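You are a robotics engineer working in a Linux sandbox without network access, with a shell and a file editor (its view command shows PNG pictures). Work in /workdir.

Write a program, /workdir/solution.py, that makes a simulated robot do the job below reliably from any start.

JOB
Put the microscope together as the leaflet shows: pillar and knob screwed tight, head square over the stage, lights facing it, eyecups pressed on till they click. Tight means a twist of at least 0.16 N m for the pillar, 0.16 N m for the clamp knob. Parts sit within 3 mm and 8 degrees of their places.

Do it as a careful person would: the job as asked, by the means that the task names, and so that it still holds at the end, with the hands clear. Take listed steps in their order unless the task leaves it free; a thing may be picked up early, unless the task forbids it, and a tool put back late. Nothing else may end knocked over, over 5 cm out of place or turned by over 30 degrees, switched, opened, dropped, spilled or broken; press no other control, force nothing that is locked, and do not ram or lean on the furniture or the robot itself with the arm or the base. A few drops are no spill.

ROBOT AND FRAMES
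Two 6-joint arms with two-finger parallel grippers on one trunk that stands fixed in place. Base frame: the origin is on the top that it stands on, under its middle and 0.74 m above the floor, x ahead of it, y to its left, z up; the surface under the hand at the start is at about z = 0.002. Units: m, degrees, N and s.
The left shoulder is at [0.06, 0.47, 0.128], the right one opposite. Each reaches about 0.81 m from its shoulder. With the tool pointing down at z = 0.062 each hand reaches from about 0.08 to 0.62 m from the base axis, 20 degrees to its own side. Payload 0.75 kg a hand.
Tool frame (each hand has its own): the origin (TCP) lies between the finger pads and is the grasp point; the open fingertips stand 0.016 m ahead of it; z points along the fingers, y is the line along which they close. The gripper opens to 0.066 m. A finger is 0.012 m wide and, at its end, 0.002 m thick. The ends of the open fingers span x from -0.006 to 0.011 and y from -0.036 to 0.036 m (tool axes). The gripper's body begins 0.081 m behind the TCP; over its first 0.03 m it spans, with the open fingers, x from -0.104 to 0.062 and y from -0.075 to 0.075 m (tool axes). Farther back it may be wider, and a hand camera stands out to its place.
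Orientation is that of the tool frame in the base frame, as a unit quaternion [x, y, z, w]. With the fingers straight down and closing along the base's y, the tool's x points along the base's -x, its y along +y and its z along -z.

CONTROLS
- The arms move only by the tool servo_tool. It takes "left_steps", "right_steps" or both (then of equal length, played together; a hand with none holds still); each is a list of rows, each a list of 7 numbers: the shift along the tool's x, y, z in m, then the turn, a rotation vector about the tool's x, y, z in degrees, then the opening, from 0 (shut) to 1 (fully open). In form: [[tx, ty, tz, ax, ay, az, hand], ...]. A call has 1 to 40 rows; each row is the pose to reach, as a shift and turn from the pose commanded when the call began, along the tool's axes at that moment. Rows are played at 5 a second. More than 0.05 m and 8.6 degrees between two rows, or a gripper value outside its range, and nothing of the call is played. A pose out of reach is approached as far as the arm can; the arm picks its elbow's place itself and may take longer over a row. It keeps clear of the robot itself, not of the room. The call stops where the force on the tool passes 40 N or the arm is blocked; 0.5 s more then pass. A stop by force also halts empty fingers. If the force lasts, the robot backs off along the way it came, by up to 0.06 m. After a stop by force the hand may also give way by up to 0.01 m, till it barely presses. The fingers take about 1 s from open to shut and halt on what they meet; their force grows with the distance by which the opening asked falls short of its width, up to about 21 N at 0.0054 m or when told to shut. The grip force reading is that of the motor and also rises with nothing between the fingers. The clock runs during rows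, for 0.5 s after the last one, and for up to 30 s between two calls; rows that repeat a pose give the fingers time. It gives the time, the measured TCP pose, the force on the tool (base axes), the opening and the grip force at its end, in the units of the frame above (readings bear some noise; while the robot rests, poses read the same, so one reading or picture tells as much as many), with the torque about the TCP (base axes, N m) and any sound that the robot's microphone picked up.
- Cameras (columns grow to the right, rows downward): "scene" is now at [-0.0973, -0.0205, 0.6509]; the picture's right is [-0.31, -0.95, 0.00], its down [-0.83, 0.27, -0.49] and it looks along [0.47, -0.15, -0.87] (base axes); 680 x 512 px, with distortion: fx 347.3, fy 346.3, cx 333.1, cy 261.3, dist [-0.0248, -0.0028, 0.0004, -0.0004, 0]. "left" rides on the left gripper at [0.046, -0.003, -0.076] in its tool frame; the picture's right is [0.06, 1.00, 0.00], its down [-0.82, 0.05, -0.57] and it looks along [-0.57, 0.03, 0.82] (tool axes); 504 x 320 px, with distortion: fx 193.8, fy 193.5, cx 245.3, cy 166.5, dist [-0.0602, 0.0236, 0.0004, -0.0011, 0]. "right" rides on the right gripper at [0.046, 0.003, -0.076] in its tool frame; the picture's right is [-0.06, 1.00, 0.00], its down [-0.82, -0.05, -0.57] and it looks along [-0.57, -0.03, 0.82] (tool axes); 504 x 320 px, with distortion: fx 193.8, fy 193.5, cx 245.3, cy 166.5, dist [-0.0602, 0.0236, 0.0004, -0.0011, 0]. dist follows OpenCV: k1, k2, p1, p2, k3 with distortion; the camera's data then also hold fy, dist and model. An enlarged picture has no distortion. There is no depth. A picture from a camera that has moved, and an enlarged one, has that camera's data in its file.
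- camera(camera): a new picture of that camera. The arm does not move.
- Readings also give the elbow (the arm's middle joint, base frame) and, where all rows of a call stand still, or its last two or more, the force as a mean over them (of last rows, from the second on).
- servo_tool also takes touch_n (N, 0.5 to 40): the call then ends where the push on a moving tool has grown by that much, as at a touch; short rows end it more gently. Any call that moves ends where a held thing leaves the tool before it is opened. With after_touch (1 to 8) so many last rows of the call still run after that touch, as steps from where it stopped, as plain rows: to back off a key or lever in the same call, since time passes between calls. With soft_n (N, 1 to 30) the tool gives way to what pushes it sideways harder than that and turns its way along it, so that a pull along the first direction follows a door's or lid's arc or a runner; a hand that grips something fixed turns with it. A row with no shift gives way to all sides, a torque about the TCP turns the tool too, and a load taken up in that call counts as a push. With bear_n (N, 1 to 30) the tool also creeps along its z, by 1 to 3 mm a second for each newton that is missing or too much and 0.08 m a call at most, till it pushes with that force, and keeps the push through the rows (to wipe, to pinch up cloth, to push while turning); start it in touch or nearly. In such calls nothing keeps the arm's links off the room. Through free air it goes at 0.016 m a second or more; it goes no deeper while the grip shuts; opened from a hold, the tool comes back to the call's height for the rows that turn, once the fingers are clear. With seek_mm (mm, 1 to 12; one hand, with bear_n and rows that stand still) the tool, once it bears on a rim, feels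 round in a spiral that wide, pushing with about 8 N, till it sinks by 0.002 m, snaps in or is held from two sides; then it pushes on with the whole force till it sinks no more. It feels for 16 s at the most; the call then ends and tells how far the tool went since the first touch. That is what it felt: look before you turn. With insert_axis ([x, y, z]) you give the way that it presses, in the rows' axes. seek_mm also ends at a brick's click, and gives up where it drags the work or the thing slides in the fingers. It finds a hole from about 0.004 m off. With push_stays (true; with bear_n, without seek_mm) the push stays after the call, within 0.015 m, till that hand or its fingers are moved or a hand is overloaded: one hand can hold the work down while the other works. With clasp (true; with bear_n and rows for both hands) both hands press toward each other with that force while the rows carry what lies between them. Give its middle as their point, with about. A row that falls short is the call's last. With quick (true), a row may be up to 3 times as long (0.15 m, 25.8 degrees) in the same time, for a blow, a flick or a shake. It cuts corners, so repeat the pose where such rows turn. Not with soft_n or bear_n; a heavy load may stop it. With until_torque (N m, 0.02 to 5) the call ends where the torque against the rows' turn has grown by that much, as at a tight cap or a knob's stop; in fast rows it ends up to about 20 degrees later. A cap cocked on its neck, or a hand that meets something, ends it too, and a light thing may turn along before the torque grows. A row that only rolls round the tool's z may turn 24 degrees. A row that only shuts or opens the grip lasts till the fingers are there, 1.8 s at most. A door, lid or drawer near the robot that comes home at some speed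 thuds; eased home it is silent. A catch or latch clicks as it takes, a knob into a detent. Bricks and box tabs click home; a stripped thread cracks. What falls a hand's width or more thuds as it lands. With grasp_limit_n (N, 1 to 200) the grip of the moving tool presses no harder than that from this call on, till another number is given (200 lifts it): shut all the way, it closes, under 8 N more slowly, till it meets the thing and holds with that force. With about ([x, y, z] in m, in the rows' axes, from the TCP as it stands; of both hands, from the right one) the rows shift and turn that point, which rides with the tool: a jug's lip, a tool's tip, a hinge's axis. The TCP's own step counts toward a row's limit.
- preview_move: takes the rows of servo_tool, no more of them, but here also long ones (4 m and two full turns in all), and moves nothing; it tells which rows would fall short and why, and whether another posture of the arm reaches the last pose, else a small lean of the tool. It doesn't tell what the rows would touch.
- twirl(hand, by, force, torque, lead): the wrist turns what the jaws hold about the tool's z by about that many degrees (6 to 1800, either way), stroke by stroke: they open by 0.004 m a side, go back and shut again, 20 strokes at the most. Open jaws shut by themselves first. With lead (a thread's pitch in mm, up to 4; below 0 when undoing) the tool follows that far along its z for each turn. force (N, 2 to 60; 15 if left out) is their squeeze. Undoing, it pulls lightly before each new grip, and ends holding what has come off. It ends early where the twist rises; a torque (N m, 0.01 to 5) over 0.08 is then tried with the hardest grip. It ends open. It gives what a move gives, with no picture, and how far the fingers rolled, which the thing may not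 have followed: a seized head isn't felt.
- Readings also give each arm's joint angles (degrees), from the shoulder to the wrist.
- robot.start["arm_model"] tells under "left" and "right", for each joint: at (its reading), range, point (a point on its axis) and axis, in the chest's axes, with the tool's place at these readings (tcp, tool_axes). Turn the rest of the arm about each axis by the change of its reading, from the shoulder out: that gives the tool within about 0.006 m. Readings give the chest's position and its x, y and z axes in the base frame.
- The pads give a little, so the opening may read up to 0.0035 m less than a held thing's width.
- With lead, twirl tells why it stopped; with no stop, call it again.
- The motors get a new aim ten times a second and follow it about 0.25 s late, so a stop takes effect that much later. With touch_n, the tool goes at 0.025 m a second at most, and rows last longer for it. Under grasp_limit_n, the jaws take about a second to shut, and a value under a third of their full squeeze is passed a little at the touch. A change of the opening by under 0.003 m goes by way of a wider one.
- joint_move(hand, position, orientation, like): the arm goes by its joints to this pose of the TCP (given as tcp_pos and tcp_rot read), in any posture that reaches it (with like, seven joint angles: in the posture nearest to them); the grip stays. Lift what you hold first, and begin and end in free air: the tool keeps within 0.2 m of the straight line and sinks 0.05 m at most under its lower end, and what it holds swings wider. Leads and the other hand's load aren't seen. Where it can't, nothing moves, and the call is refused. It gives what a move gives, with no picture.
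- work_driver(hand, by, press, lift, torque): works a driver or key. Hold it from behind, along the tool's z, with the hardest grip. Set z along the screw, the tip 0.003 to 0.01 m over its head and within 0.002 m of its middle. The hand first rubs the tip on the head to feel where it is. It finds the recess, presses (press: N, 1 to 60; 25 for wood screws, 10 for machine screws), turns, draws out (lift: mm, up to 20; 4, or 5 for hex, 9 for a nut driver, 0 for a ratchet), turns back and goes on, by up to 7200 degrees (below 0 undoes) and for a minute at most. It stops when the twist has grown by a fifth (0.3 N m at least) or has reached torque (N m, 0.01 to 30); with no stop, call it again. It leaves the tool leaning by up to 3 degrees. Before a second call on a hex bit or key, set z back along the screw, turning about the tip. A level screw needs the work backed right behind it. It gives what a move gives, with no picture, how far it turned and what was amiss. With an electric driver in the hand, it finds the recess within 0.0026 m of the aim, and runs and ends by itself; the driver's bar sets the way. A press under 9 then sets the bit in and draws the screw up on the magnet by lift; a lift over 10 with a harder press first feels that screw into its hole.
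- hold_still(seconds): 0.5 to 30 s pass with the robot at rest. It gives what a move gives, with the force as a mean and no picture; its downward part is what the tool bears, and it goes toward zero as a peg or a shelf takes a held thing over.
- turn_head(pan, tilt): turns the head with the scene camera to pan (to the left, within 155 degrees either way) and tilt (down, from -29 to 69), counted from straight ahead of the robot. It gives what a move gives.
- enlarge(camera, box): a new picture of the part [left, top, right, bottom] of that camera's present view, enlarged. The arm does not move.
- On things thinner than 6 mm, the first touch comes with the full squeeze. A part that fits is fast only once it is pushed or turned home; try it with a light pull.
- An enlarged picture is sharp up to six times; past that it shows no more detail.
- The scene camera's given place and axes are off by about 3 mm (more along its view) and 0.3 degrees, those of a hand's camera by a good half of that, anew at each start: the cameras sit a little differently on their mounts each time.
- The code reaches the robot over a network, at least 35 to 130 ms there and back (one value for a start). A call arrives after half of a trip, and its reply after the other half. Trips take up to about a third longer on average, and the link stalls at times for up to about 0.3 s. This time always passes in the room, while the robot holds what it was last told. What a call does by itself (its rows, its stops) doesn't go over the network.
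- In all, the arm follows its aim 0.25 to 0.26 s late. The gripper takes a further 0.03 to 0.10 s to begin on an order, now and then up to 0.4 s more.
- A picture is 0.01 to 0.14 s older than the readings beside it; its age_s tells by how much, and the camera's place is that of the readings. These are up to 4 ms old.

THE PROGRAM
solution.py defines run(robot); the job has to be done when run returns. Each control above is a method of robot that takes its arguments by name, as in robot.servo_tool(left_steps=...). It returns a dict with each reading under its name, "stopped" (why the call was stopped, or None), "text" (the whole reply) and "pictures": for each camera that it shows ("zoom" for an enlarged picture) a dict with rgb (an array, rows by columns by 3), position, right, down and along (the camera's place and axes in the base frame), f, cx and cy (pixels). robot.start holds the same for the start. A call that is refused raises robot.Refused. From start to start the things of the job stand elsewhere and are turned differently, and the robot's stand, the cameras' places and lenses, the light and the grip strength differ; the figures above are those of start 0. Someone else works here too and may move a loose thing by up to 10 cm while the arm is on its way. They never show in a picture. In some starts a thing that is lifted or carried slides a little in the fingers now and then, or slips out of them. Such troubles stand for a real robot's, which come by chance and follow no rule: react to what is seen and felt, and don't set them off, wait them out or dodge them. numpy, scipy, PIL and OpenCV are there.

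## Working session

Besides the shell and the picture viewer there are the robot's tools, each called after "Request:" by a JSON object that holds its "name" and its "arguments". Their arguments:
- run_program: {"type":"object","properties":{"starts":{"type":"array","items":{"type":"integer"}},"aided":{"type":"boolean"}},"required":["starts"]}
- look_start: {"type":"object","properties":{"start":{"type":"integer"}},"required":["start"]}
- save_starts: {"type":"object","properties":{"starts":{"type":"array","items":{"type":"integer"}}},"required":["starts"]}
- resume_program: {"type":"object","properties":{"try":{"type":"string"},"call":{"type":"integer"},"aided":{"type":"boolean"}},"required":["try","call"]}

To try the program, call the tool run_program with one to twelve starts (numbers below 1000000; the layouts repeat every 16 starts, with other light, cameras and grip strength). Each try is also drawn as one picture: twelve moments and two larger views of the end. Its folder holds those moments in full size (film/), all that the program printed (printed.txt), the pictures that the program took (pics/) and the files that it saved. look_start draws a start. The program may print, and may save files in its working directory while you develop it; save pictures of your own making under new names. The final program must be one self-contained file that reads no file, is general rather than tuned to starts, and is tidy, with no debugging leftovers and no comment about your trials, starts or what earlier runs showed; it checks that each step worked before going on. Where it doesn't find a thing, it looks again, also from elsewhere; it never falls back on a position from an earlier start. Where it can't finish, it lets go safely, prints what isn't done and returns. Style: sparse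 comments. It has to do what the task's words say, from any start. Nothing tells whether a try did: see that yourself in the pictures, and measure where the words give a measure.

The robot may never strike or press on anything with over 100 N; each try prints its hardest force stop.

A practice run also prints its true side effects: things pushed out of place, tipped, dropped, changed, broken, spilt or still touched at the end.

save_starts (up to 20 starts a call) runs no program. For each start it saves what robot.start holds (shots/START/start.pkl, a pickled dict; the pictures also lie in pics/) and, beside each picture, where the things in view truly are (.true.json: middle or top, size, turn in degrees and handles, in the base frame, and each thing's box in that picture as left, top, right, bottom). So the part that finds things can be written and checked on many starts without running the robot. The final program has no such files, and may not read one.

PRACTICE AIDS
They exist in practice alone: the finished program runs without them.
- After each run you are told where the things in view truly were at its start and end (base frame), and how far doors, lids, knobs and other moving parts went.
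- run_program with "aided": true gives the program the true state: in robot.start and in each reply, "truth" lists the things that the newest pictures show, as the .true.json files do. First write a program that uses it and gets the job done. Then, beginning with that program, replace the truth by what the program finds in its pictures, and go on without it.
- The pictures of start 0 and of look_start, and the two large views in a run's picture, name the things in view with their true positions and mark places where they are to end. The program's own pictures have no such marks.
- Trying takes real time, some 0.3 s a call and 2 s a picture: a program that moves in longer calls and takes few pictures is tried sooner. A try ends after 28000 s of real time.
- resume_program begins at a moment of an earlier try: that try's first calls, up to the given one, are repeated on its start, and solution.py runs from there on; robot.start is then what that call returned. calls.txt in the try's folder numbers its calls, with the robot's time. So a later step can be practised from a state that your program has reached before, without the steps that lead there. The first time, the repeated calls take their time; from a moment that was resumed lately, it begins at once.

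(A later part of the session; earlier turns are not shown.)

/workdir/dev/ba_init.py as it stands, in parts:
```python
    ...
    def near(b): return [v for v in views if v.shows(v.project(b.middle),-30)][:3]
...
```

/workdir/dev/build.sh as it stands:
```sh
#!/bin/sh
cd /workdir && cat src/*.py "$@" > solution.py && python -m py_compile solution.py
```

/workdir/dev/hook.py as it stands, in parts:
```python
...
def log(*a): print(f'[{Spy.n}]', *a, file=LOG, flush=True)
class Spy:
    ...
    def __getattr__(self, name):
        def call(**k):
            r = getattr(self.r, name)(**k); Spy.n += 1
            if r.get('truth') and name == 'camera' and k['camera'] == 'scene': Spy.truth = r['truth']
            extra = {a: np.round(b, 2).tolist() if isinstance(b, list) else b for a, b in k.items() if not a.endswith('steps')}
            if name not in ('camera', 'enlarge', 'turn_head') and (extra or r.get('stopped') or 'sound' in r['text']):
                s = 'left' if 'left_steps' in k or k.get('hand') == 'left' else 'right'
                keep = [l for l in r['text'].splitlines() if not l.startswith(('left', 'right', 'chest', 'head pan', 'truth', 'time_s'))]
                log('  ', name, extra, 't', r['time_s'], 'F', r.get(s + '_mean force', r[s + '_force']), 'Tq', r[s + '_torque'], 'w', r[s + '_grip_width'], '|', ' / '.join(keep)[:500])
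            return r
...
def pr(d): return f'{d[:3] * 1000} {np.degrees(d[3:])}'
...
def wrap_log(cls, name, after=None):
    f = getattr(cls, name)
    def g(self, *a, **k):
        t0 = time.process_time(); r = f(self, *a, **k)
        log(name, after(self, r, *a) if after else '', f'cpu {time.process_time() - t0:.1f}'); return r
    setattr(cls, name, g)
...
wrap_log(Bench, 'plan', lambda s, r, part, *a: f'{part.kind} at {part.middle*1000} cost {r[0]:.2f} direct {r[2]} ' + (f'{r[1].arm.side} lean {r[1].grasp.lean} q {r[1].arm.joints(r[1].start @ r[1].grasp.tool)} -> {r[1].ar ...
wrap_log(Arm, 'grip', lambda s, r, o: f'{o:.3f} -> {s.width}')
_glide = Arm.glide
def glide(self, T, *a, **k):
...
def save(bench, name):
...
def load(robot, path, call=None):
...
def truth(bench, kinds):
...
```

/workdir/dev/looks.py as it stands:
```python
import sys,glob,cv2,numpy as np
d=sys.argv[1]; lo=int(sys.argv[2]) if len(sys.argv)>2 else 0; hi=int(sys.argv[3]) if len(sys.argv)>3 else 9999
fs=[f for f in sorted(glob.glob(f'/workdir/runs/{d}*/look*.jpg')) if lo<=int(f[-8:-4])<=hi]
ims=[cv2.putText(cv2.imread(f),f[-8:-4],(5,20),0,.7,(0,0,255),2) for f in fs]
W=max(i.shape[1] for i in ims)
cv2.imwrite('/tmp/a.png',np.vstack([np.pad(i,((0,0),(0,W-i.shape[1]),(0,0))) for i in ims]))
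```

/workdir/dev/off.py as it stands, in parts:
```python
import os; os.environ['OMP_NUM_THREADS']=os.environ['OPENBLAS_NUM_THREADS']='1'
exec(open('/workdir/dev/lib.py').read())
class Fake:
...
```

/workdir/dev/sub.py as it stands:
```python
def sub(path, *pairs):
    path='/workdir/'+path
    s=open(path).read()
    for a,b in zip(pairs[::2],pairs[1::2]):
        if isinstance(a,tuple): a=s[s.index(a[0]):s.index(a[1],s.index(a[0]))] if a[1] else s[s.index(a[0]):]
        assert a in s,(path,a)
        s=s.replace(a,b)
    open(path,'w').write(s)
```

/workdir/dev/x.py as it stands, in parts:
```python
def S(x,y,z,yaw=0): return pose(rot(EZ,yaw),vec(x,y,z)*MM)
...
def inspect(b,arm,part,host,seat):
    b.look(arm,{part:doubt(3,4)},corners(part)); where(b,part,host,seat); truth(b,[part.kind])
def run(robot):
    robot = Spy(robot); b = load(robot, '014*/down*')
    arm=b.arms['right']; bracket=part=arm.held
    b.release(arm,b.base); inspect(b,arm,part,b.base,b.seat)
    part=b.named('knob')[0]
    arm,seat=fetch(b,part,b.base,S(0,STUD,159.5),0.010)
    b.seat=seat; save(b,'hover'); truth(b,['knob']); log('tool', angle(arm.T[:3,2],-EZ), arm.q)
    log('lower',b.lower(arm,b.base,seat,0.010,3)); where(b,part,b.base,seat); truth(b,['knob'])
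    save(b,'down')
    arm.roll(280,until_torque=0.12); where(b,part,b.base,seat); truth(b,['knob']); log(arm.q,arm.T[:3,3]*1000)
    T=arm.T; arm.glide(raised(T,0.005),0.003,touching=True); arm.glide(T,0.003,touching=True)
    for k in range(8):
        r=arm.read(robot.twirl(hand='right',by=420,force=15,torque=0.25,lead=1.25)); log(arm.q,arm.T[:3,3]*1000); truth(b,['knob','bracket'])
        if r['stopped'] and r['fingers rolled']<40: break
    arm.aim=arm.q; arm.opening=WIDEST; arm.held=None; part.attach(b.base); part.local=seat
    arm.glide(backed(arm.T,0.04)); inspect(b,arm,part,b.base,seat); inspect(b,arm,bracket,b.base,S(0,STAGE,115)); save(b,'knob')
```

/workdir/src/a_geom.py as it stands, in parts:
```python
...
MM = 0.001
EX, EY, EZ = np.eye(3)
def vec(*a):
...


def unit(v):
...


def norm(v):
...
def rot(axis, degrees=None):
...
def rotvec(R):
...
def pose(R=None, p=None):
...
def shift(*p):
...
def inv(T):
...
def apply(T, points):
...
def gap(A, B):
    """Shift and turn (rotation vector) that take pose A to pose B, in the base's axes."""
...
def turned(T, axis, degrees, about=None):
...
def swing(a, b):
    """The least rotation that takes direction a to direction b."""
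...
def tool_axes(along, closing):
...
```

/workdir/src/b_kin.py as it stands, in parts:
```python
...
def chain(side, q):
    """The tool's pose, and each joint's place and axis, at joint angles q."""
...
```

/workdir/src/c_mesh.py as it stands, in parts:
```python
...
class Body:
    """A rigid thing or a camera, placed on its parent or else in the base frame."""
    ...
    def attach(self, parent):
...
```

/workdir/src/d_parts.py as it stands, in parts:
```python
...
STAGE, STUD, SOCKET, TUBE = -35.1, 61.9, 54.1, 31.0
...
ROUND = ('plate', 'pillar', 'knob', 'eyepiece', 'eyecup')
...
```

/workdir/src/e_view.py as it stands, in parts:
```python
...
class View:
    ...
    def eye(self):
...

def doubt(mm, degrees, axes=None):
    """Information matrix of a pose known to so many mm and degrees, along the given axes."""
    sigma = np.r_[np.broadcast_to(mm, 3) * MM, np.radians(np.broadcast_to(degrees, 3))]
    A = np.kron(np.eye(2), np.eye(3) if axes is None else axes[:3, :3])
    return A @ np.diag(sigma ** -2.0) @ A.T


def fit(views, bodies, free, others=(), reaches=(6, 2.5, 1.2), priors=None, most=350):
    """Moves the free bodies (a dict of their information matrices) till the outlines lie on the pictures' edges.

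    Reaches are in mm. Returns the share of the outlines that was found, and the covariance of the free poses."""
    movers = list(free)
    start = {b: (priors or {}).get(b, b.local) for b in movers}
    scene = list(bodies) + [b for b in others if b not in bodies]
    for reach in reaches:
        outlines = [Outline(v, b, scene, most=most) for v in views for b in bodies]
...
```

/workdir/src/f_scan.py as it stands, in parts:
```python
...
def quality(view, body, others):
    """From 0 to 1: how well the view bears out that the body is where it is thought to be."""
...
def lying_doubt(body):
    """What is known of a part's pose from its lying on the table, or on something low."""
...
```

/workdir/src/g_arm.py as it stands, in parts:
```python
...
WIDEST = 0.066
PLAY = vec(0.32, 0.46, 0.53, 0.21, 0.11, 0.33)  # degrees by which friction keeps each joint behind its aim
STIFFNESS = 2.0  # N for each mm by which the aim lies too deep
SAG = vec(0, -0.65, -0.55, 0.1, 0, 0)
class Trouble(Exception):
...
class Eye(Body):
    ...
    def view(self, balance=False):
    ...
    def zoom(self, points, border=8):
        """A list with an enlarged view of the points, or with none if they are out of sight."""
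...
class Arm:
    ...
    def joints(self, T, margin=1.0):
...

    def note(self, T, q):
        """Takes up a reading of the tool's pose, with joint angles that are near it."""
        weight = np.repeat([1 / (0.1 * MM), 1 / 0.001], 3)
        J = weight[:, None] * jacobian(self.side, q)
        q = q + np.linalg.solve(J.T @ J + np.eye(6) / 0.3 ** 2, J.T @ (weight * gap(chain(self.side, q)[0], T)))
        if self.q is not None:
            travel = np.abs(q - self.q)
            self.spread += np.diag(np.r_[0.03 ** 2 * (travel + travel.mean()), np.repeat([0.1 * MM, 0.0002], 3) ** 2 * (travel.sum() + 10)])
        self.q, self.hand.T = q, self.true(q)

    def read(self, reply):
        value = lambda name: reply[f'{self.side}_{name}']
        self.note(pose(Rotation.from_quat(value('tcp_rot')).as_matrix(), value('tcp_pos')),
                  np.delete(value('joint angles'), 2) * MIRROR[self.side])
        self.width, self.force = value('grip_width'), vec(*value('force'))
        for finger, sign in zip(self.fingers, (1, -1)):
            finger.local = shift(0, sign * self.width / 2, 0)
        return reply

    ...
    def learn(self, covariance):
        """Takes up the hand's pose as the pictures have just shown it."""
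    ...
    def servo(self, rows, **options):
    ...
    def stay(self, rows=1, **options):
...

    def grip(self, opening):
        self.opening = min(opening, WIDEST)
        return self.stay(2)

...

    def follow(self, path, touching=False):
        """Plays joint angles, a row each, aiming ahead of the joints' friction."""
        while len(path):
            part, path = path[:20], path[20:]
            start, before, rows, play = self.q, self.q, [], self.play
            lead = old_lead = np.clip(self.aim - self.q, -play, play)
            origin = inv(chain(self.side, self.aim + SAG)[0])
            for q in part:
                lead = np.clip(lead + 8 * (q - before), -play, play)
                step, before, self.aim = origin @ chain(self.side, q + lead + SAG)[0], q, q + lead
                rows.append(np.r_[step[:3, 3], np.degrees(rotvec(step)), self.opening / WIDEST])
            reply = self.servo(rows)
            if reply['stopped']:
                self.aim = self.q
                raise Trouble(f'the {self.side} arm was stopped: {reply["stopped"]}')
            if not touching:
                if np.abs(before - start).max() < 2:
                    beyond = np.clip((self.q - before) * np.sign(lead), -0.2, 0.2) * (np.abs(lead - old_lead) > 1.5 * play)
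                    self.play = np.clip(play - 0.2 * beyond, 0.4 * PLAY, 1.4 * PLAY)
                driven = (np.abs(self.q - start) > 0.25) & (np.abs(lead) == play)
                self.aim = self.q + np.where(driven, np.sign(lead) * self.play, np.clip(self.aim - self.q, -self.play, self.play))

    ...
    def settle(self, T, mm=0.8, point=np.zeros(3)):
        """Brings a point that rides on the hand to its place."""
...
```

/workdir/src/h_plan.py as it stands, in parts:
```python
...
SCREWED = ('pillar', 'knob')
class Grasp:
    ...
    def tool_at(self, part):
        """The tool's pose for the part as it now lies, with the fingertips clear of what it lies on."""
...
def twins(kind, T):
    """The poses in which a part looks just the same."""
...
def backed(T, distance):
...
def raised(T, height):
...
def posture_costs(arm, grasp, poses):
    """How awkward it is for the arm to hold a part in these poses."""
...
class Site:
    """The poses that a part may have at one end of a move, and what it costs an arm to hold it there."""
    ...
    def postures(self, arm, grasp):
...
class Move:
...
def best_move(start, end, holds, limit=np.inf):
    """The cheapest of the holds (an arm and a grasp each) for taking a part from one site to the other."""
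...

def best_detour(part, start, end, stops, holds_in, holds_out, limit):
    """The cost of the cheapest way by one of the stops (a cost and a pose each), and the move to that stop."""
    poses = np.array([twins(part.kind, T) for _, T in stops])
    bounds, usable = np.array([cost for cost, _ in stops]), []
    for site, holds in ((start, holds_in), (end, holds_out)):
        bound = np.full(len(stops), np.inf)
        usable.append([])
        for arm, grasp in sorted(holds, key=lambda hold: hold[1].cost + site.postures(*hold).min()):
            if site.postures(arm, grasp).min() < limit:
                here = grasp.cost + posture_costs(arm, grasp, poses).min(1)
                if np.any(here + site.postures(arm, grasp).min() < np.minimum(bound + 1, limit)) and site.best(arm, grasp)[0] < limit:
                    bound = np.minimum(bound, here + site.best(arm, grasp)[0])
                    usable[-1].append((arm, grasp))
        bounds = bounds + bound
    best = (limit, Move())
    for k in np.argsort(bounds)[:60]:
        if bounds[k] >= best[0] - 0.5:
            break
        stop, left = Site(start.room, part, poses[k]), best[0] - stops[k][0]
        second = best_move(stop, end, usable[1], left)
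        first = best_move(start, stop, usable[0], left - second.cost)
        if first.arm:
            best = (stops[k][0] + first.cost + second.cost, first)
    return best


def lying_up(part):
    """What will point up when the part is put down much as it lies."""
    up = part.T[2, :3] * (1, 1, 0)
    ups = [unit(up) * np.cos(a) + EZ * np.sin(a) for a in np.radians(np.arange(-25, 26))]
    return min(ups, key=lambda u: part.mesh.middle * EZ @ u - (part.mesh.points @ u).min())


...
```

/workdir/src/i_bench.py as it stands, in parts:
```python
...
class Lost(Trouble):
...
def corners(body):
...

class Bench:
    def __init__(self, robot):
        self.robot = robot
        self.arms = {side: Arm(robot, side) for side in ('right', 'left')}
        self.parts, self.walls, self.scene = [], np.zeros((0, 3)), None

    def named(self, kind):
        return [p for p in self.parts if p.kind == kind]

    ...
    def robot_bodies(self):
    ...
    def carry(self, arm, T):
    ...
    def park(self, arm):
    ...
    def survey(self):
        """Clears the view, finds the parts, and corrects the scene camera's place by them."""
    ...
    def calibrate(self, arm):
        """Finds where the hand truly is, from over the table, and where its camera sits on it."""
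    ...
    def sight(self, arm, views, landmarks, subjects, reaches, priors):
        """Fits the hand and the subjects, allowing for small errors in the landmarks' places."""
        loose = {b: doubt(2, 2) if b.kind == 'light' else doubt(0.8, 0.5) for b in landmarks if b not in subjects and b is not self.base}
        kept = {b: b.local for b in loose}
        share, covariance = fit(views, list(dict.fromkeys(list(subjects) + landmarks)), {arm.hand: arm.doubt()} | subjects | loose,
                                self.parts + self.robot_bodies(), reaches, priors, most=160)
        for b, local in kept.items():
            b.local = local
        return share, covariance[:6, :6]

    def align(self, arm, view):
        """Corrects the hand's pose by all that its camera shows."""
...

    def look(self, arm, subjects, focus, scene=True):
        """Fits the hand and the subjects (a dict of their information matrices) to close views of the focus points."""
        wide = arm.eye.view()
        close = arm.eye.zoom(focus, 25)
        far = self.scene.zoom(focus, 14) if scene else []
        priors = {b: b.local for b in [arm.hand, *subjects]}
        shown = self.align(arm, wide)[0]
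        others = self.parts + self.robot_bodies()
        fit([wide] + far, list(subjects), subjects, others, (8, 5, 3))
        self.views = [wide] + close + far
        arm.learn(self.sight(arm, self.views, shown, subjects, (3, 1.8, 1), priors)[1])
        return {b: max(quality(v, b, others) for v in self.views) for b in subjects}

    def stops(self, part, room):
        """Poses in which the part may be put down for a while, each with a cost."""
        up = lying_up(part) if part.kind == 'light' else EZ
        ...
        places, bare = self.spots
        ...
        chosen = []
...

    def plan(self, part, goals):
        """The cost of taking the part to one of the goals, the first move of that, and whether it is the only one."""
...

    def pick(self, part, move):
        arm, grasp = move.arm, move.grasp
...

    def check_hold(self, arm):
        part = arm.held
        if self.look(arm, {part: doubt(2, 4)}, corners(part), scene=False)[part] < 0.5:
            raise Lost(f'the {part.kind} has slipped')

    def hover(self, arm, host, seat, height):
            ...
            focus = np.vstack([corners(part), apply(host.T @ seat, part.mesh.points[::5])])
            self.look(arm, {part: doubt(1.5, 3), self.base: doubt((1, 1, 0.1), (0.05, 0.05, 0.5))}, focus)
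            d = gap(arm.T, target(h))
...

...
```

```bash
cd /workdir; python dev/looks.py 016 14 40
```

```text
(no output)
```

View /tmp/a.png

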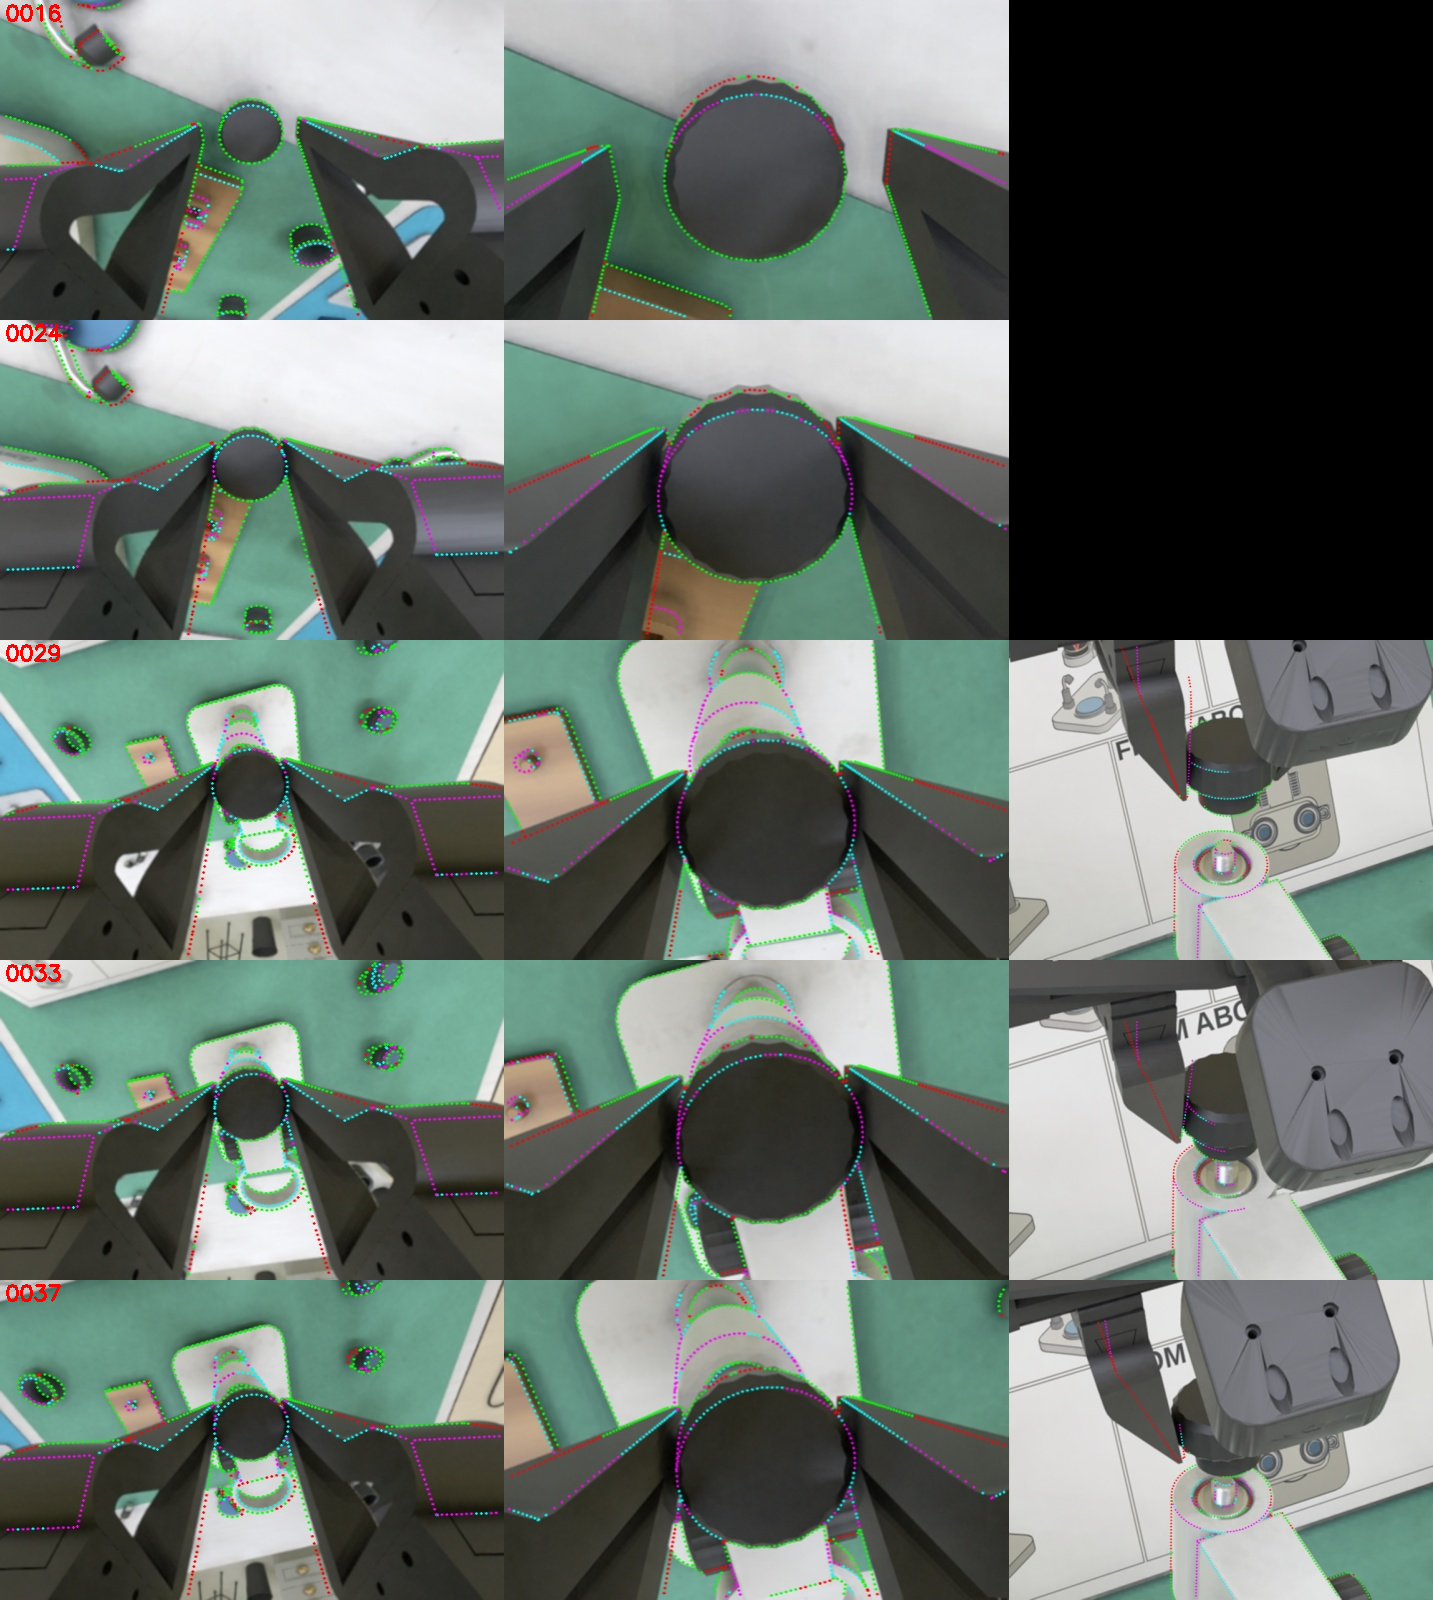

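```bash
cd /workdir; cat > /tmp/p.py <<'E'
import sys; sys.path.insert(0,'/workdir/dev')
from sub import sub
sub('src/e_view.py',('def doubt(','def fit('),'''def doubt(mm, degrees, axes=None, pivot=np.zeros(3)):
    """Information matrix of a pose known to so many mm and degrees, along the axes and about a pivot off its origin."""
    sigma = np.r_[np.broadcast_to(mm, 3) * MM, np.radians(np.broadcast_to(degrees, 3))]
    A = np.kron(np.eye(2), np.eye(3) if axes is None else axes[:3, :3])
    A[3:] += np.cross(pivot, A[:3].T).T
    return A @ np.diag(sigma ** -2.0) @ A.T


''')
sub('src/i_bench.py','class Bench:','''def held_doubt(arm, slip=1.0):
    """How a part can have moved between the fingers."""
    pivot = apply(arm.T, vec(0, 0, 0.01)) - arm.held.T[:3, 3]
    return doubt(vec(2.5 * slip, 0.3, 2.5 * slip), vec(0.4, 6 * slip, 0.6), arm.T, pivot)


class Bench:''',
'{part: doubt(2, 4)}','{part: held_doubt(arm, 0.5)}','{part: doubt(1.5, 3), self.base','{part: held_doubt(arm, 1 if h > height else 0.15), self.base')
sub('dev/x.py',('def run',None),'''def run(robot):
    robot = Spy(robot); b = load(robot, '016*/knob*')
    arm=b.arms['right']; part=b.named('knob')[0]; bracket=b.named('bracket')[0]
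    bracket.T=turned(bracket.T,EZ,22,apply(b.base.T,vec(0,STUD*MM,0)))
    z=163.5
    for k in range(8):
        T=pose(tool_axes(-EZ,arm.T[:3,1]),apply(b.base.T,vec(0,STUD,z+26)*MM))
        arm.opening=0.05; arm.settle(T,0.8)
        r=arm.read(robot.twirl(hand='right',by=420,force=15,torque=0.25,lead=1.25)); log(arm.q,arm.T[:3,3]*1000, T[:3,3]*1000); truth(b,['knob','bracket'])
        arm.aim=arm.q; z-=r['fingers rolled']/360*1.25
        if r['stopped'] and r['fingers rolled']<40: break
    arm.glide(backed(arm.T,0.04)); inspect(b,arm,part,b.base,S(0,STUD,159.5)); inspect(b,arm,bracket,b.base,S(0,STAGE,115)); save(b,'knob')
''')
E
python /tmp/p.py; dev/build.sh dev/hook.py dev/x.py; ls runs/016*/*.pkl; tail -1 runs/016*/calls.txt
```

```text
runs/016_start12/down_161.pkl
runs/016_start12/hover_154.pkl
runs/016_start12/knob_180.pkl
180 485.0 s camera
```

Request:
{"name": "resume_program", "arguments": {"try": "016_start12", "call": 180, "aided": true}}

```text
start 12: the program ran to its end; ended at 793 s after 32 calls; force stops 0; side effects: none; picture: runs/017_start12/film.png
truly, at the start (base frame, m): microscope base middle [0.307, -0.237, 0.019], turned -86.0 degrees; gooseneck light middle [0.154, 0.028, 0.01], turned 48.0 degrees; gooseneck light middle [0.128, -0.177, 0.012], turned 105.0 degrees; stage plate middle [0.108, -0.18, 0.004], turned 108.0 degrees; focus bracket middle [0.284, -0.518, 0.025], turned -98.0 degrees; microscope head middle [0.187, -0.367, 0.054], turned 41.0 degrees; eyepiece middle [0.426, -0.396, 0.022], turned 134.0 degrees; eyepiece middle [0.34, -0.41, 0.022], turned -58.0 degrees; pillar middle [0.426, -0.108, 0.076], turned -140.0 degrees; clamp knob middle [0.158, -0.082, 0.013], turned -100.0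 degrees; eyecup middle [0.235, 0.014, 0.012], turned 20.0 degrees; eyecup middle [0.387, -0.001, 0.012], turned -23.0 degrees; keypad middle [0.258, 0.49, 0.015], turned -87.0 degrees; leaflet middle [0.581, 0.37, 0.135], turned -90.0 degrees; display middle [0.258, 0.57, 0.015], turned -94.0 degrees; front shell middle [0.402, 0.62, 0.006], turned -4.0 degrees
truly, at the end (base frame, m): microscope base middle [0.308, -0.238, 0.019], turned -87.0 degrees; gooseneck light middle [0.154, 0.028, 0.01], turned 48.0 degrees; gooseneck light middle [0.128, -0.177, 0.012], turned 105.0 degrees; stage plate middle [0.108, -0.18, 0.004], turned 108.0 degrees; focus bracket middle [0.325, -0.201, 0.141], turned -127.0 degrees; microscope head middle [0.187, -0.367, 0.054], turned 41.0 degrees; eyepiece middle [0.426, -0.396, 0.022], turned 134.0 degrees; eyepiece middle [0.34, -0.41, 0.022], turned -58.0 degrees; pillar middle [0.37, -0.235, 0.098], turned -142.0 degrees; clamp knob middle [0.369, -0.235, 0.176], turned 9.0 degrees; eyecup middle [0.235, 0.014, 0.012], turned 20.0 degrees; eyecup middle [0.387, -0.001, 0.012], turned -23.0 degrees; leaflet middle [0.578, -0.198, 0.135], turned -88.0 degrees; peg rack middle [0.285, -0.095, 0.013], turned -90.0 degrees; display middle [0.258, 0.57, 0.015], turned -94.0 degrees; ribbed parts mat middle [0.258, 0.57, 0.008], turned -90.0 degrees
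```

```bash
cd /workdir; cat runs/017_start12/log.txt | grep -v glide | cut -c1-260
```

```text
[1]    hold_still {'seconds': 0.5} t 537.9 F [-3.72, -3.02, -2.29] Tq [0.06, -0.07, -0.05] w 0.0659 | 
[4]    twirl {'hand': 'right', 'by': 420, 'force': 15, 'torque': 0.25, 'lead': 1.25} t 571.8 F [-2.47, -2.07, -1.69] Tq [0.03, -0.07, 0.06] w 0.0509 | fingers rolled: 420.0 / strokes: 4
[4] [ 38.1   6.8  89.1  -2.9  85.8 114.2] [ 362.3 -233.4  188.8] [ 363.3 -231.3  191.5]
[5]    truth focus bracket [0.315, -0.222, 0.141] yaw -103.0 tilt 1 [0.117, 0.165]
[5]    truth clamp knob [0.369, -0.235, 0.179] yaw -113.0 tilt 0 [0.168, 0.191]
[8]    twirl {'hand': 'right', 'by': 420, 'force': 15, 'torque': 0.25, 'lead': 1.25} t 647.1 F [0.87, 1.04, 1.25] Tq [-0.07, 0.04, 0.07] w 0.0659 | fingers rolled: 412.0 / strokes: 4
[8] [ 37.4   6.7  90.   -1.9  84.7 152.9] [ 362.7 -234.3  184.6] [ 363.3 -231.3  190.1]
[9]    truth focus bracket [0.315, -0.222, 0.141] yaw -104.0 tilt 1 [0.117, 0.165]
[9]    truth clamp knob [0.369, -0.235, 0.178] yaw -164.0 tilt 0 [0.166, 0.189]
[12]    twirl {'hand': 'right', 'by': 420, 'force': 15, 'torque': 0.25, 'lead': 1.25} t 720.9 F [-0.09, -0.03, 0.39] Tq [-0.03, 0.02, 0.05] w 0.0659 | fingers rolled: 257.0 / strokes: 4
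[12] [37.9  6.9 90.4 -2.3 84.1 76.6] [ 362.2 -232.   181.3] [ 363.3 -231.3  188.6]
[13]    truth focus bracket [0.325, -0.202, 0.141] yaw -127.0 tilt 1 [0.117, 0.165]
[13]    truth clamp knob [0.369, -0.235, 0.177] yaw -60.0 tilt 0 [0.165, 0.188]
[19]    twirl {'hand': 'right', 'by': 420, 'force': 15, 'torque': 0.25, 'lead': 1.25} t 767.8 F [-0.42, 0.09, 0.18] Tq [-0.05, 0.0, -0.05] w 0.0656 | fingers rolled: 306.0 / strokes: 4 / stopped: the twist at the wrist rose to the torque asked for
[19] [ 38.    7.2  89.   -2.9  85.8 -36.7] [ 363.1 -232.7  187. ] [ 363.3 -231.3  187.7]
[20]    truth focus bracket [0.324, -0.202, 0.141] yaw -126.0 tilt 1 [0.118, 0.165]
[20]    truth clamp knob [0.369, -0.235, 0.176] yaw 15.0 tilt 0 [0.164, 0.188]
[22]    twirl {'hand': 'right', 'by': 420, 'force': 15, 'torque': 0.25, 'lead': 1.25} t 787.3 F [-0.73, -0.12, -0.59] Tq [0.01, -0.05, -0.06] w 0.0656 | fingers rolled: 0.0 / strokes: 2 / stopped: the twist at the wrist rose to the torque asked for
[22] [ 38.    7.8  88.4  -2.5  86.  -28.7] [ 364.1 -230.6  185.9] [ 363.3 -231.3  186.7]
[23]    truth focus bracket [0.325, -0.201, 0.141] yaw -127.0 tilt 1 [0.118, 0.165]
[23]    truth clamp knob [0.369, -0.235, 0.176] yaw 9.0 tilt 0 [0.164, 0.187]
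[27] look r hand [ 0.2 -1.1  0.8] [ 0.1  0.  -0.1] | knob q=0.98 [-0.2  0.1 -4.7] [ 0.1 -0.6  0.8] cpu 1.4
[27]    where [ 0.9 -0.8 -1.1] [  1.7   0.2 -98.5]
[28]    truth clamp knob [0.369, -0.235, 0.176] yaw 9.0 tilt 0 [0.164, 0.187]
[31] look r hand [ 0.1 -0.   0.9] [ 0.1 -0.1  0. ] | bracket q=0.11 [-2.5  1.3  0.2] [ 0.2  0.2 -2. ] cpu 1.8
[31]    where [ 11.6 -33.2  -2.3] [ 1.6 -1.3 19.8]
[32]    truth focus bracket [0.325, -0.201, 0.141] yaw -127.0 tilt 1 [0.118, 0.165]
[32] saved knob
```

```bash
cd /workdir
cat > /tmp/p.py <<'E'
import sys; sys.path.insert(0,'/workdir/dev')
from sub import sub
sub('src/g_arm.py',
("    def grip(","    def follow("),'''    def grip(self, opening, newtons=200):
        self.opening = min(opening, WIDEST)
        self.stay(2, grasp_limit_n=newtons)

    def press(self, newtons, rows=5, **options):
        """Pushes straight down."""
        now, lower = (chain(self.side, q)[0] for q in (self.q, self.near(raised(self.T, -0.01))))
        axis = now[:3, :3].T @ unit(lower[:3, 3] - now[:3, 3])
        reply = self.stay(rows, bear_n=newtons, insert_axis=[float(v) for v in axis], **options)
        sunk = self.near(raised(self.T, -newtons / STIFFNESS))
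        self.aim = sunk + np.clip(8 * (sunk - self.q), -self.play, self.play)
        return reply

    def relax(self):
        """Takes the aim back to where the arm stands, so that it presses on nothing."""
        step = inv(chain(self.side, self.aim + SAG)[0]) @ chain(self.side, self.q + SAG)[0]
        self.aim = self.q
        self.servo([np.r_[step[:3, 3], np.degrees(rotvec(step)), self.opening / WIDEST] * np.r_[[s] * 6, 1] for s in (0.5, 1)])

    def roll(self, to, stride=23, **options):
        """Turns the last joint to that angle; tells whether something stopped it."""
        steps = np.linspace(0, to - self.aim[5], int(abs(to - self.aim[5]) / stride) + 2)[1:]
        stopped = self.servo([[0, 0, 0, 0, 0, a, self.opening / WIDEST] for a in steps], **options)['stopped']
        self.aim = np.r_[self.aim[:5], self.q[5]]
        return bool(stopped)

''',
"STIFFNESS = 2.0  # N for each mm","STIFFNESS = 2000  # N for each m",
"    def note(",'''    def near(self, T):
        q = self.joints(T, -5)
        if q is None:
            raise Trouble(f'the {self.side} arm does not reach')
        return q

    def note(''',
"self.width, self.force = value('grip_width'), vec(*value('force'))","self.width, self.force, self.torque = value('grip_width'), vec(*value('force')), vec(*value('torque'))")
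sub('src/h_plan.py',
('def best_detour','def lying_up'),'''def best_detour(part, start, end, stops, holds_in, holds_out, limit):
    """The cost of the cheapest way by one of the stops (a cost and a pose each), and the move to that stop."""
    poses = np.array([twins(part.kind, T) for _, T in stops])
    bounds, usable = np.array([cost for cost, _ in stops]), []
    for site, holds in [(start, holds_in), (end, holds_out)][:2 if end else 1]:
        bound = np.full(len(stops), np.inf)
        usable.append([])
        for arm, grasp in sorted(holds, key=lambda hold: hold[1].cost + site.postures(*hold).min()):
            if site.postures(arm, grasp).min() < limit:
                here = grasp.cost + posture_costs(arm, grasp, poses).min(1)
                if np.any(here + site.postures(arm, grasp).min() < np.minimum(bound + 1, limit)) and site.best(arm, grasp)[0] < limit:
                    bound = np.minimum(bound, here + site.best(arm, grasp)[0])
                    usable[-1].append((arm, grasp))
        bounds = bounds + bound
    best = (limit, Move())
    for k in np.argsort(bounds)[:60]:
        if bounds[k] >= best[0] - 0.5:
            break
        stop, left = Site(start.room, part, poses[k]), best[0] - stops[k][0]
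        onward = best_move(stop, end, usable[1], left).cost if end else 0
        first = best_move(start, stop, usable[0], left - onward)
        if first.arm:
            best = (stops[k][0] + first.cost + onward, first)
    return best


''')
sub('src/i_bench.py',
("    def look(","    def stops("),'''    def look(self, arm, subjects, focus, scene=True):
        """Fits the hand and the subjects (a dict of their information matrices) to close views of the focus points."""
        wide = arm.eye.view()
        close = arm.eye.zoom(focus, 25)
        far = self.scene.zoom(focus, 14) if scene else []
        priors = {b: b.local for b in [arm.hand, *subjects]}
        shown = self.align(arm, wide)[0]
        others = self.parts + self.robot_bodies()
        fit([wide] + far, list(subjects), subjects, others, (8, 5, 3), priors)
        self.views = [wide] + close + far
        parallax = {self.scene: doubt(0.1, 0.1, pivot=self.base.middle - self.scene.T[:3, 3])} if far else {}
        arm.learn(self.sight(arm, self.views, shown, subjects | parallax, (3, 1.8, 1), priors)[1])
        return {b: max(quality(v, b, others) for v in self.views) for b in subjects}

''',
"list(dict.fromkeys(list(subjects) + landmarks))","[b for b in dict.fromkeys([*subjects, *landmarks]) if b.mesh]",
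"loose = {b: doubt(2, 2) if b.kind == 'light' else doubt(0.8, 0.5) for b in landmarks if b not in subjects and b is not self.base}",
"loose = {b: doubt(2, 2) if b.kind == 'light' else doubt(0.8, 0.5) for b in landmarks if b not in subjects and b is not self.base}",
("    def pick(",None),'''    def grasp(self, part, move):
        """Goes to the part, looks at it closely, and shuts the fingers on it."""
        arm, grasp = move.arm, move.grasp
        for other in self.arms.values():
            if other is not arm:
                self.park(other)
        if not arm.calibrated:
            self.calibrate(arm)
        part.T, arm.opening, arm.grasp = move.start, grasp.opening, grasp
        self.carry(arm, backed(grasp.tool_at(part), grasp.standoff))
        for distance in (grasp.standoff, 0.018):
            arm.settle(backed(grasp.tool_at(part), distance), 2.5)
            if self.look(arm, {part: resting_doubt(part)}, corners(part), scene=distance > 0.03)[part] < 0.5:
                raise Lost(f'the {part.kind} is not where it was')
        T = grasp.tool_at(part)
        arm.settle(backed(T, 0.018), 2.5)
        arm.glide(backed(T, 0.006), 0.006)
        arm.settle(backed(T, 0.005), 1.2)
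        arm.glide(T, 0.003, touching=True)
        arm.grip(0)
        if not -0.005 < arm.width - grasp.width < 0.003:
            raise Lost(f'the {part.kind} was missed')
        part.attach(arm.hand)
        closing = part.local[1, :3] * (1, 1, 0) if part.kind in ROUND + ('light',) else grasp.closing
        point, R = apply(part.local, grasp.point * MM), swing(part.local[:3, :3] @ closing, EY)
        part.local, arm.held = pose(R, point * (1, 0, 1) - R @ point) @ part.local, part

    def hover(self, arm, host, seat, height):
        """Holds the part over its seat on the host, as both cameras see them."""
        part = arm.held
        target = lambda h: raised(host.T @ seat, h) @ inv(part.local)
        self.carry(arm, target(height + 0.012))
        for slip, h in ((1, height + 0.012), (0.15, height), (0.1, height)):
            arm.settle(target(h), 2)
            subjects = {part: held_doubt(arm, slip)}
            if host.mesh:
                subjects |= {host: doubt(0.8, 0.8), self.base: doubt((1, 1, 0.1), (0.05, 0.05, 0.5))}
            focus = np.vstack([corners(part), apply(host.T @ seat, part.mesh.points[::5])])
            for body, score in self.look(arm, subjects, focus).items():
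                if score < 0.45:
                    raise Lost(f'the {body.kind} is not where it was')
            d = gap(arm.T, target(h))
            if (h == height or not host.mesh) and norm(d[:2]) < 3 * MM and np.degrees(norm(d[3:])) < 2.5:
                break

    def lower(self, arm, host, seat, entry, rest=0.0, newtons=5):
        """Lets the part down past the rim at the entry height; gives the height at which it came to rest."""
        part = arm.held
        target = lambda h: raised(host.T @ seat, h) @ inv(part.local)
        height = lambda: part.T[2, 3] - (host.T @ seat)[2, 3]
        arm.glide(target(entry + 0.005), 0.006)
        arm.settle(target(entry + 0.004), 0.9 if host.mesh else 2, part.local[:3, 3])
        arm.glide(target(max(entry - 0.004, rest - 0.001)), 0.003, touching=True)
        before = np.inf
        while rest - 0.006 < height() < before - 1.5 * MM:
            before = height()
            arm.press(newtons)
        return height()

    def release(self, arm, parent=None):
        part, arm.held = arm.held, None
        part.attach(parent)
        arm.relax()
        arm.grip(arm.grasp.opening)
        arm.glide(backed(arm.T, arm.grasp.standoff), 0.012)

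    def set_down(self, arm, T):
        part, table = arm.held, Body()
        self.hover(arm, table, T, 0.01)
        self.lower(arm, table, T, 0.002, newtons=2)
        self.release(arm)
        if self.look(arm, {part: lying_doubt(part)}, corners(part))[part] < 0.6:
            raise Lost(f'the {part.kind} has rolled')
''',
'def held_doubt','''def resting_doubt(part):
    return lying_doubt(part) * 2 if part.parent is None else doubt(1.5, 2)


def held_doubt''')
sub('dev/hook.py',"wrap_log(Arm, 'grip', lambda s, r, o: f'{o:.3f} -> {s.width}')","wrap_log(Arm, 'grip', lambda s, r, o, *a: f'{o:.3f} -> {s.width}')\nwrap_log(Bench, 'lower', lambda s, r, *a: f'{r*1000:.1f}')\nwrap_log(Arm, 'roll', lambda s, r, *a: f'{r} q {s.q} T {s.T[:3,3]*1000} tq {s.torque[2]} F {s.force}')",
"f = getattr(cls, name)\n","f = getattr(cls, name)\n",
"for a, b in k.items() if not a.endswith('steps')}","for a, b in k.items() if not a.endswith('steps') and a != 'grasp_limit_n'}")
E
python /tmp/p.py
cat > src/j_job.py <<'E'


# ---------------------------------------------------------------- the job

def place(x, y, z, yaw=0):
    return pose(rot(EZ, yaw), vec(x, y, z) * MM)


class Seat:
    """Where a part belongs on its host, and the heights over that at which it enters and at which it rests unforced."""

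    def __init__(self, kind, host, local, entry, rest=0.0):
        self.kind, self.below, self.local, self.entry, self.rest = kind, host, local, entry * MM, rest * MM
        self.part = None

    @property
    def T(self):
        return (self.below.part or self.below).T @ self.local


def seats_on(base):
    ground = Seat('base', None, None, 0)
    ground.part = base
    bracket = Seat('bracket', ground, place(0, STAGE, 115.3), 53)
    head = Seat('head', bracket, place(0, 0, -12.3), 42.3)
    eyepieces = [Seat('eyepiece', head, place(x, 0, 84.2), 18.8) for x in (-TUBE, TUBE)]
    return [[Seat('plate', ground, place(0, STAGE, 18.7), 2.5)],
            [Seat('light', ground, place(x, STAGE, 19.8, yaw), 9) for x, yaw in ((SOCKET, 180), (-SOCKET, 0))],
            [Seat('pillar', ground, place(0, STUD, 20.7), 10, 4.5)],
            [bracket], [Seat('knob', ground, place(0, STUD, 160), 9, 8)], [head], eyepieces,
            [Seat('eyecup', seat, place(0, 0, 32.8), 6.4, 3) for seat in eyepieces]]


PITCH = {'pillar': 1.5 * MM, 'knob': 1.25 * MM}
TIGHT, WRIST = 0.25, 160


class Job(Bench):
    def regrip(self, arm, T, newtons):
        """Lets go of a screwed part, winds the wrist back, and takes hold again at this tool pose."""
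        arm.grip(arm.grasp.width + 0.011)
        arm.roll(-WRIST)
        arm.settle(pose(tool_axes(-EZ, arm.T[:3, 1]), T[:3, 3]), 1.3)
        arm.grip(0, newtons)

    def screw(self, arm, seat):
        """Runs the part down its thread, stroke by stroke, and tightens it."""
        part, pitch = arm.held, PITCH[seat.kind]
        grip, left = seat.T @ shift(0, 0, arm.grasp.tool[2, 3]), seat.rest
        for stroke in range(int(seat.rest / pitch * 1.2) + 7):
            before = arm.q[5]
            stopped = arm.roll(WRIST, 12 if stroke == 0 else 23, until_torque=0.1)
            left -= (arm.q[5] - before) / 360 * pitch
            if stroke == 0:
                T = arm.T
                arm.glide(raised(T, 0.004), 0.003, touching=True)
                if arm.T[2, 3] > T[2, 3] + 2.2 * MM:
                    return False
                arm.relax()
            self.regrip(arm, raised(grip, max(left, 0)), 200 if stopped else 8)
            if stopped:
                if arm.roll(arm.q[5] + 70, 2, until_torque=TIGHT):
                    arm.grip(arm.grasp.opening)
                    part.T = seat.T
                    return True
                arm.grip(0, 8)
        return False

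    def insert(self, arm, seat, goal):
        part, host = arm.held, seat.below.part
        local = inv(host.T) @ goal
        if seat.kind in SCREWED:
            local = local @ pose(rot(EZ, arm.near(goal @ inv(part.local))[5] + WRIST - 10))
        self.hover(arm, host, local, seat.entry + 0.008)
        height = self.lower(arm, host, local, seat.entry, seat.rest, 3 if seat.kind in SCREWED else 5)
        if height > seat.rest + 2.5 * MM:
            raise Trouble(f'the {seat.kind} does not go in')
        if seat.kind in SCREWED and not self.screw(arm, seat):
            raise Trouble(f'the {seat.kind} does not get tight')
        if seat.kind == 'eyecup':
            for newtons in (10, 15, 20, 25):
                if 'click' in arm.press(newtons)['text']:
                    break
        self.release(arm, host)
        self.look(arm, {part: doubt(2, 3), self.base: doubt((1, 1, 0.1), (0.05, 0.05, 0.5))}, corners(part))
        seat.part = part

    def step(self, seats):
        """Makes the next move toward filling one of these seats."""
        seat = next(s for s in seats if not s.part)
        part = next(p for p in self.named(seat.kind) if p.parent is None)
        cost, move, direct = self.plan(part, twins(seat.kind, seat.T))
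        if not move.arm:
            raise Trouble(f'the {seat.kind} cannot be taken')
        self.grasp(part, move)
        move.arm.glide(raised(move.arm.T, 0.03), 0.01)
        if direct:
            self.insert(move.arm, seat, raised(move.end, -2 * MM))
        else:
            self.set_down(move.arm, move.end)
E
cat > dev/x.py <<'E'
def run(robot):
    robot = Spy(robot); b = Job(robot)
    b.survey(); b.steps = seats_on(b.base); save(b,'survey')
    for seats in b.steps[2:]:
        while not all(s.part for s in seats):
            b.step(seats); save(b, seats[0].kind)
            for s in seats:
                if s.part: log('   where', s.kind, pr(gap(s.T, s.part.T)))
            truth(b,[seats[0].kind,'base','bracket'])
E
dev/build.sh dev/hook.py dev/x.py
```

```text
(no output)
```

Request:
{"name": "run_program", "arguments": {"starts": [28,4], "aided": true}}

```text
start 28: the program crashed; ended at 243 s after 149 calls; force stops 0; side effects: ms knob is still touched; picture: runs/018_start28/film.png
truly, at the start (base frame, m): microscope base middle [0.307, -0.237, 0.019], turned -86.0 degrees; gooseneck light middle [0.154, 0.028, 0.01], turned 48.0 degrees; gooseneck light middle [0.128, -0.177, 0.012], turned 105.0 degrees; stage plate middle [0.108, -0.18, 0.004], turned 108.0 degrees; focus bracket middle [0.284, -0.518, 0.025], turned -98.0 degrees; microscope head middle [0.187, -0.367, 0.054], turned 41.0 degrees; eyepiece middle [0.426, -0.396, 0.022], turned 134.0 degrees; eyepiece middle [0.34, -0.41, 0.022], turned -58.0 degrees; pillar middle [0.426, -0.108, 0.076], turned -140.0 degrees; clamp knob middle [0.158, -0.082, 0.013], turned -100.0 degrees; eyecup middle [0.235, 0.014, 0.012], turned 20.0 degrees; eyecup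 middle [0.387, -0.001, 0.012], turned -23.0 degrees; keypad middle [0.258, 0.49, 0.015], turned -87.0 degrees; leaflet middle [0.581, 0.37, 0.135], turned -90.0 degrees; display middle [0.258, 0.57, 0.015], turned -94.0 degrees; front shell middle [0.402, 0.62, 0.006], turned -4.0 degrees
truly, at the end (base frame, m): microscope base middle [0.307, -0.238, 0.019], turned -87.0 degrees; gooseneck light middle [0.154, 0.028, 0.01], turned 48.0 degrees; gooseneck light middle [0.128, -0.177, 0.012], turned 105.0 degrees; stage plate middle [0.108, -0.18, 0.004], turned 108.0 degrees; focus bracket middle [0.313, -0.238, 0.141], turned -88.0 degrees; microscope head middle [0.187, -0.367, 0.054], turned 41.0 degrees; eyepiece middle [0.426, -0.396, 0.022], turned 134.0 degrees; eyepiece middle [0.34, -0.41, 0.022], turned -58.0 degrees; pillar middle [0.369, -0.235, 0.098], turned -1.0 degrees; clamp knob middle [0.366, -0.235, 0.188], turned 75.0 degrees; eyecup middle [0.235, 0.014, 0.012], turned 20.0 degrees; eyecup middle [0.387, -0.001, 0.012], turned -23.0 degrees; leaflet middle [0.578, -0.198, 0.135], turned -88.0 degrees; peg rack middle [0.285, -0.095, 0.013], turned -90.0 degrees; display middle [0.258, 0.57, 0.015], turned -94.0 degrees; ribbed parts mat middle [0.258, 0.57, 0.008], turned -90.0 degrees
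Traceback (most recent call last):
  File "solution.py", line 1672, in run
    b.step(seats); save(b, seats[0].kind)
    ~~~~~~^^^^^^^
  File "solution.py", line 1582, in step
    self.insert(move.arm, seat, raised(move.end, -2 * MM))
    ~~~~~~~~~~~^^^^^^^^^^^^^^^^^^^^^^^^^^^^^^^^^^^^^^^^^^^
  File "solution.py", line 1563, in insert
    raise Trouble(f'the {seat.kind} does not get tight')
<run_path>.Trouble: the knob does not get tight

start 4: the program crashed; ended at 193 s after 109 calls; force stops 0; side effects: ms bracket is still touched; picture: runs/018_start4/film.png
truly, at the start (base frame, m): microscope base middle [0.216, -0.178, 0.018], turned -100.0 degrees; gooseneck light middle [0.415, -0.124, 0.01], turned -17.0 degrees; gooseneck light middle [0.198, -0.039, 0.008], turned -135.0 degrees; stage plate middle [0.378, -0.188, 0.006], turned 159.0 degrees; focus bracket middle [0.256, -0.45, 0.025], turned 131.0 degrees; microscope head middle [0.462, -0.332, 0.054], turned -131.0 degrees; eyepiece middle [0.183, -0.298, 0.02], turned 175.0 degrees; eyepiece middle [0.487, -0.458, 0.022], turned 96.0 degrees; pillar middle [0.493, -0.139, 0.076], turned -168.0 degrees; clamp knob middle [0.327, 0.038, 0.014], turned -30.0 degrees; eyecup middle [0.432, 0.112, 0.012], turned -119.0 degrees; eyecup middle [0.374, -0.11, 0.012], turned 0.0 degrees; peg rack middle [0.335, -0.045, 0.013], turned -90.0 degrees; earphone jack middle [0.308, 0.175, 0.016], turned -90.0 degrees; phone camera middle [0.354, 0.175, 0.016], turned -90.0 degrees; sim card middle [0.26, 0.187, 0.013], turned -90.0 degrees
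truly, at the end (base frame, m): microscope base middle [0.216, -0.179, 0.018], turned -100.0 degrees; gooseneck light middle [0.415, -0.124, 0.01], turned -17.0 degrees; gooseneck light middle [0.198, -0.039, 0.008], turned -135.0 degrees; stage plate middle [0.378, -0.188, 0.006], turned 159.0 degrees; focus bracket middle [0.221, -0.18, 0.141], turned -101.0 degrees; microscope head middle [0.462, -0.332, 0.054], turned -131.0 degrees; eyepiece middle [0.183, -0.298, 0.02], turned 175.0 degrees; eyepiece middle [0.487, -0.458, 0.022], turned 96.0 degrees; pillar middle [0.276, -0.19, 0.098], turned 57.0 degrees; clamp knob middle [0.327, 0.038, 0.014], turned -30.0 degrees; eyecup middle [0.432, 0.112, 0.012], turned -119.0 degrees; eyecup middle [0.374, -0.11, 0.012], turned 0.0 degrees; peg rack middle [0.335, -0.045, 0.013], turned -90.0 degrees; keypad middle [0.308, 0.54, 0.015], turned -87.0 degrees; ribbed parts mat middle [0.308, 0.62, 0.008], turned -90.0 degrees; front shell middle [0.452, 0.67, 0.006], turned -4.0 degrees
Traceback (most recent call last):
  File "solution.py", line 1672, in run
    b.step(seats); save(b, seats[0].kind)
    ~~~~~~^^^^^^^
  File "solution.py", line 1582, in step
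    self.insert(move.arm, seat, raised(move.end, -2 * MM))
    ~~~~~~~~~~~^^^^^^^^^^^^^^^^^^^^^^^^^^^^^^^^^^^^^^^^^^^
  File "solution.py", line 1561, in insert
    raise Trouble(f'the {seat.kind} does not go in')
<run_path>.Trouble: the bracket does not go in
```

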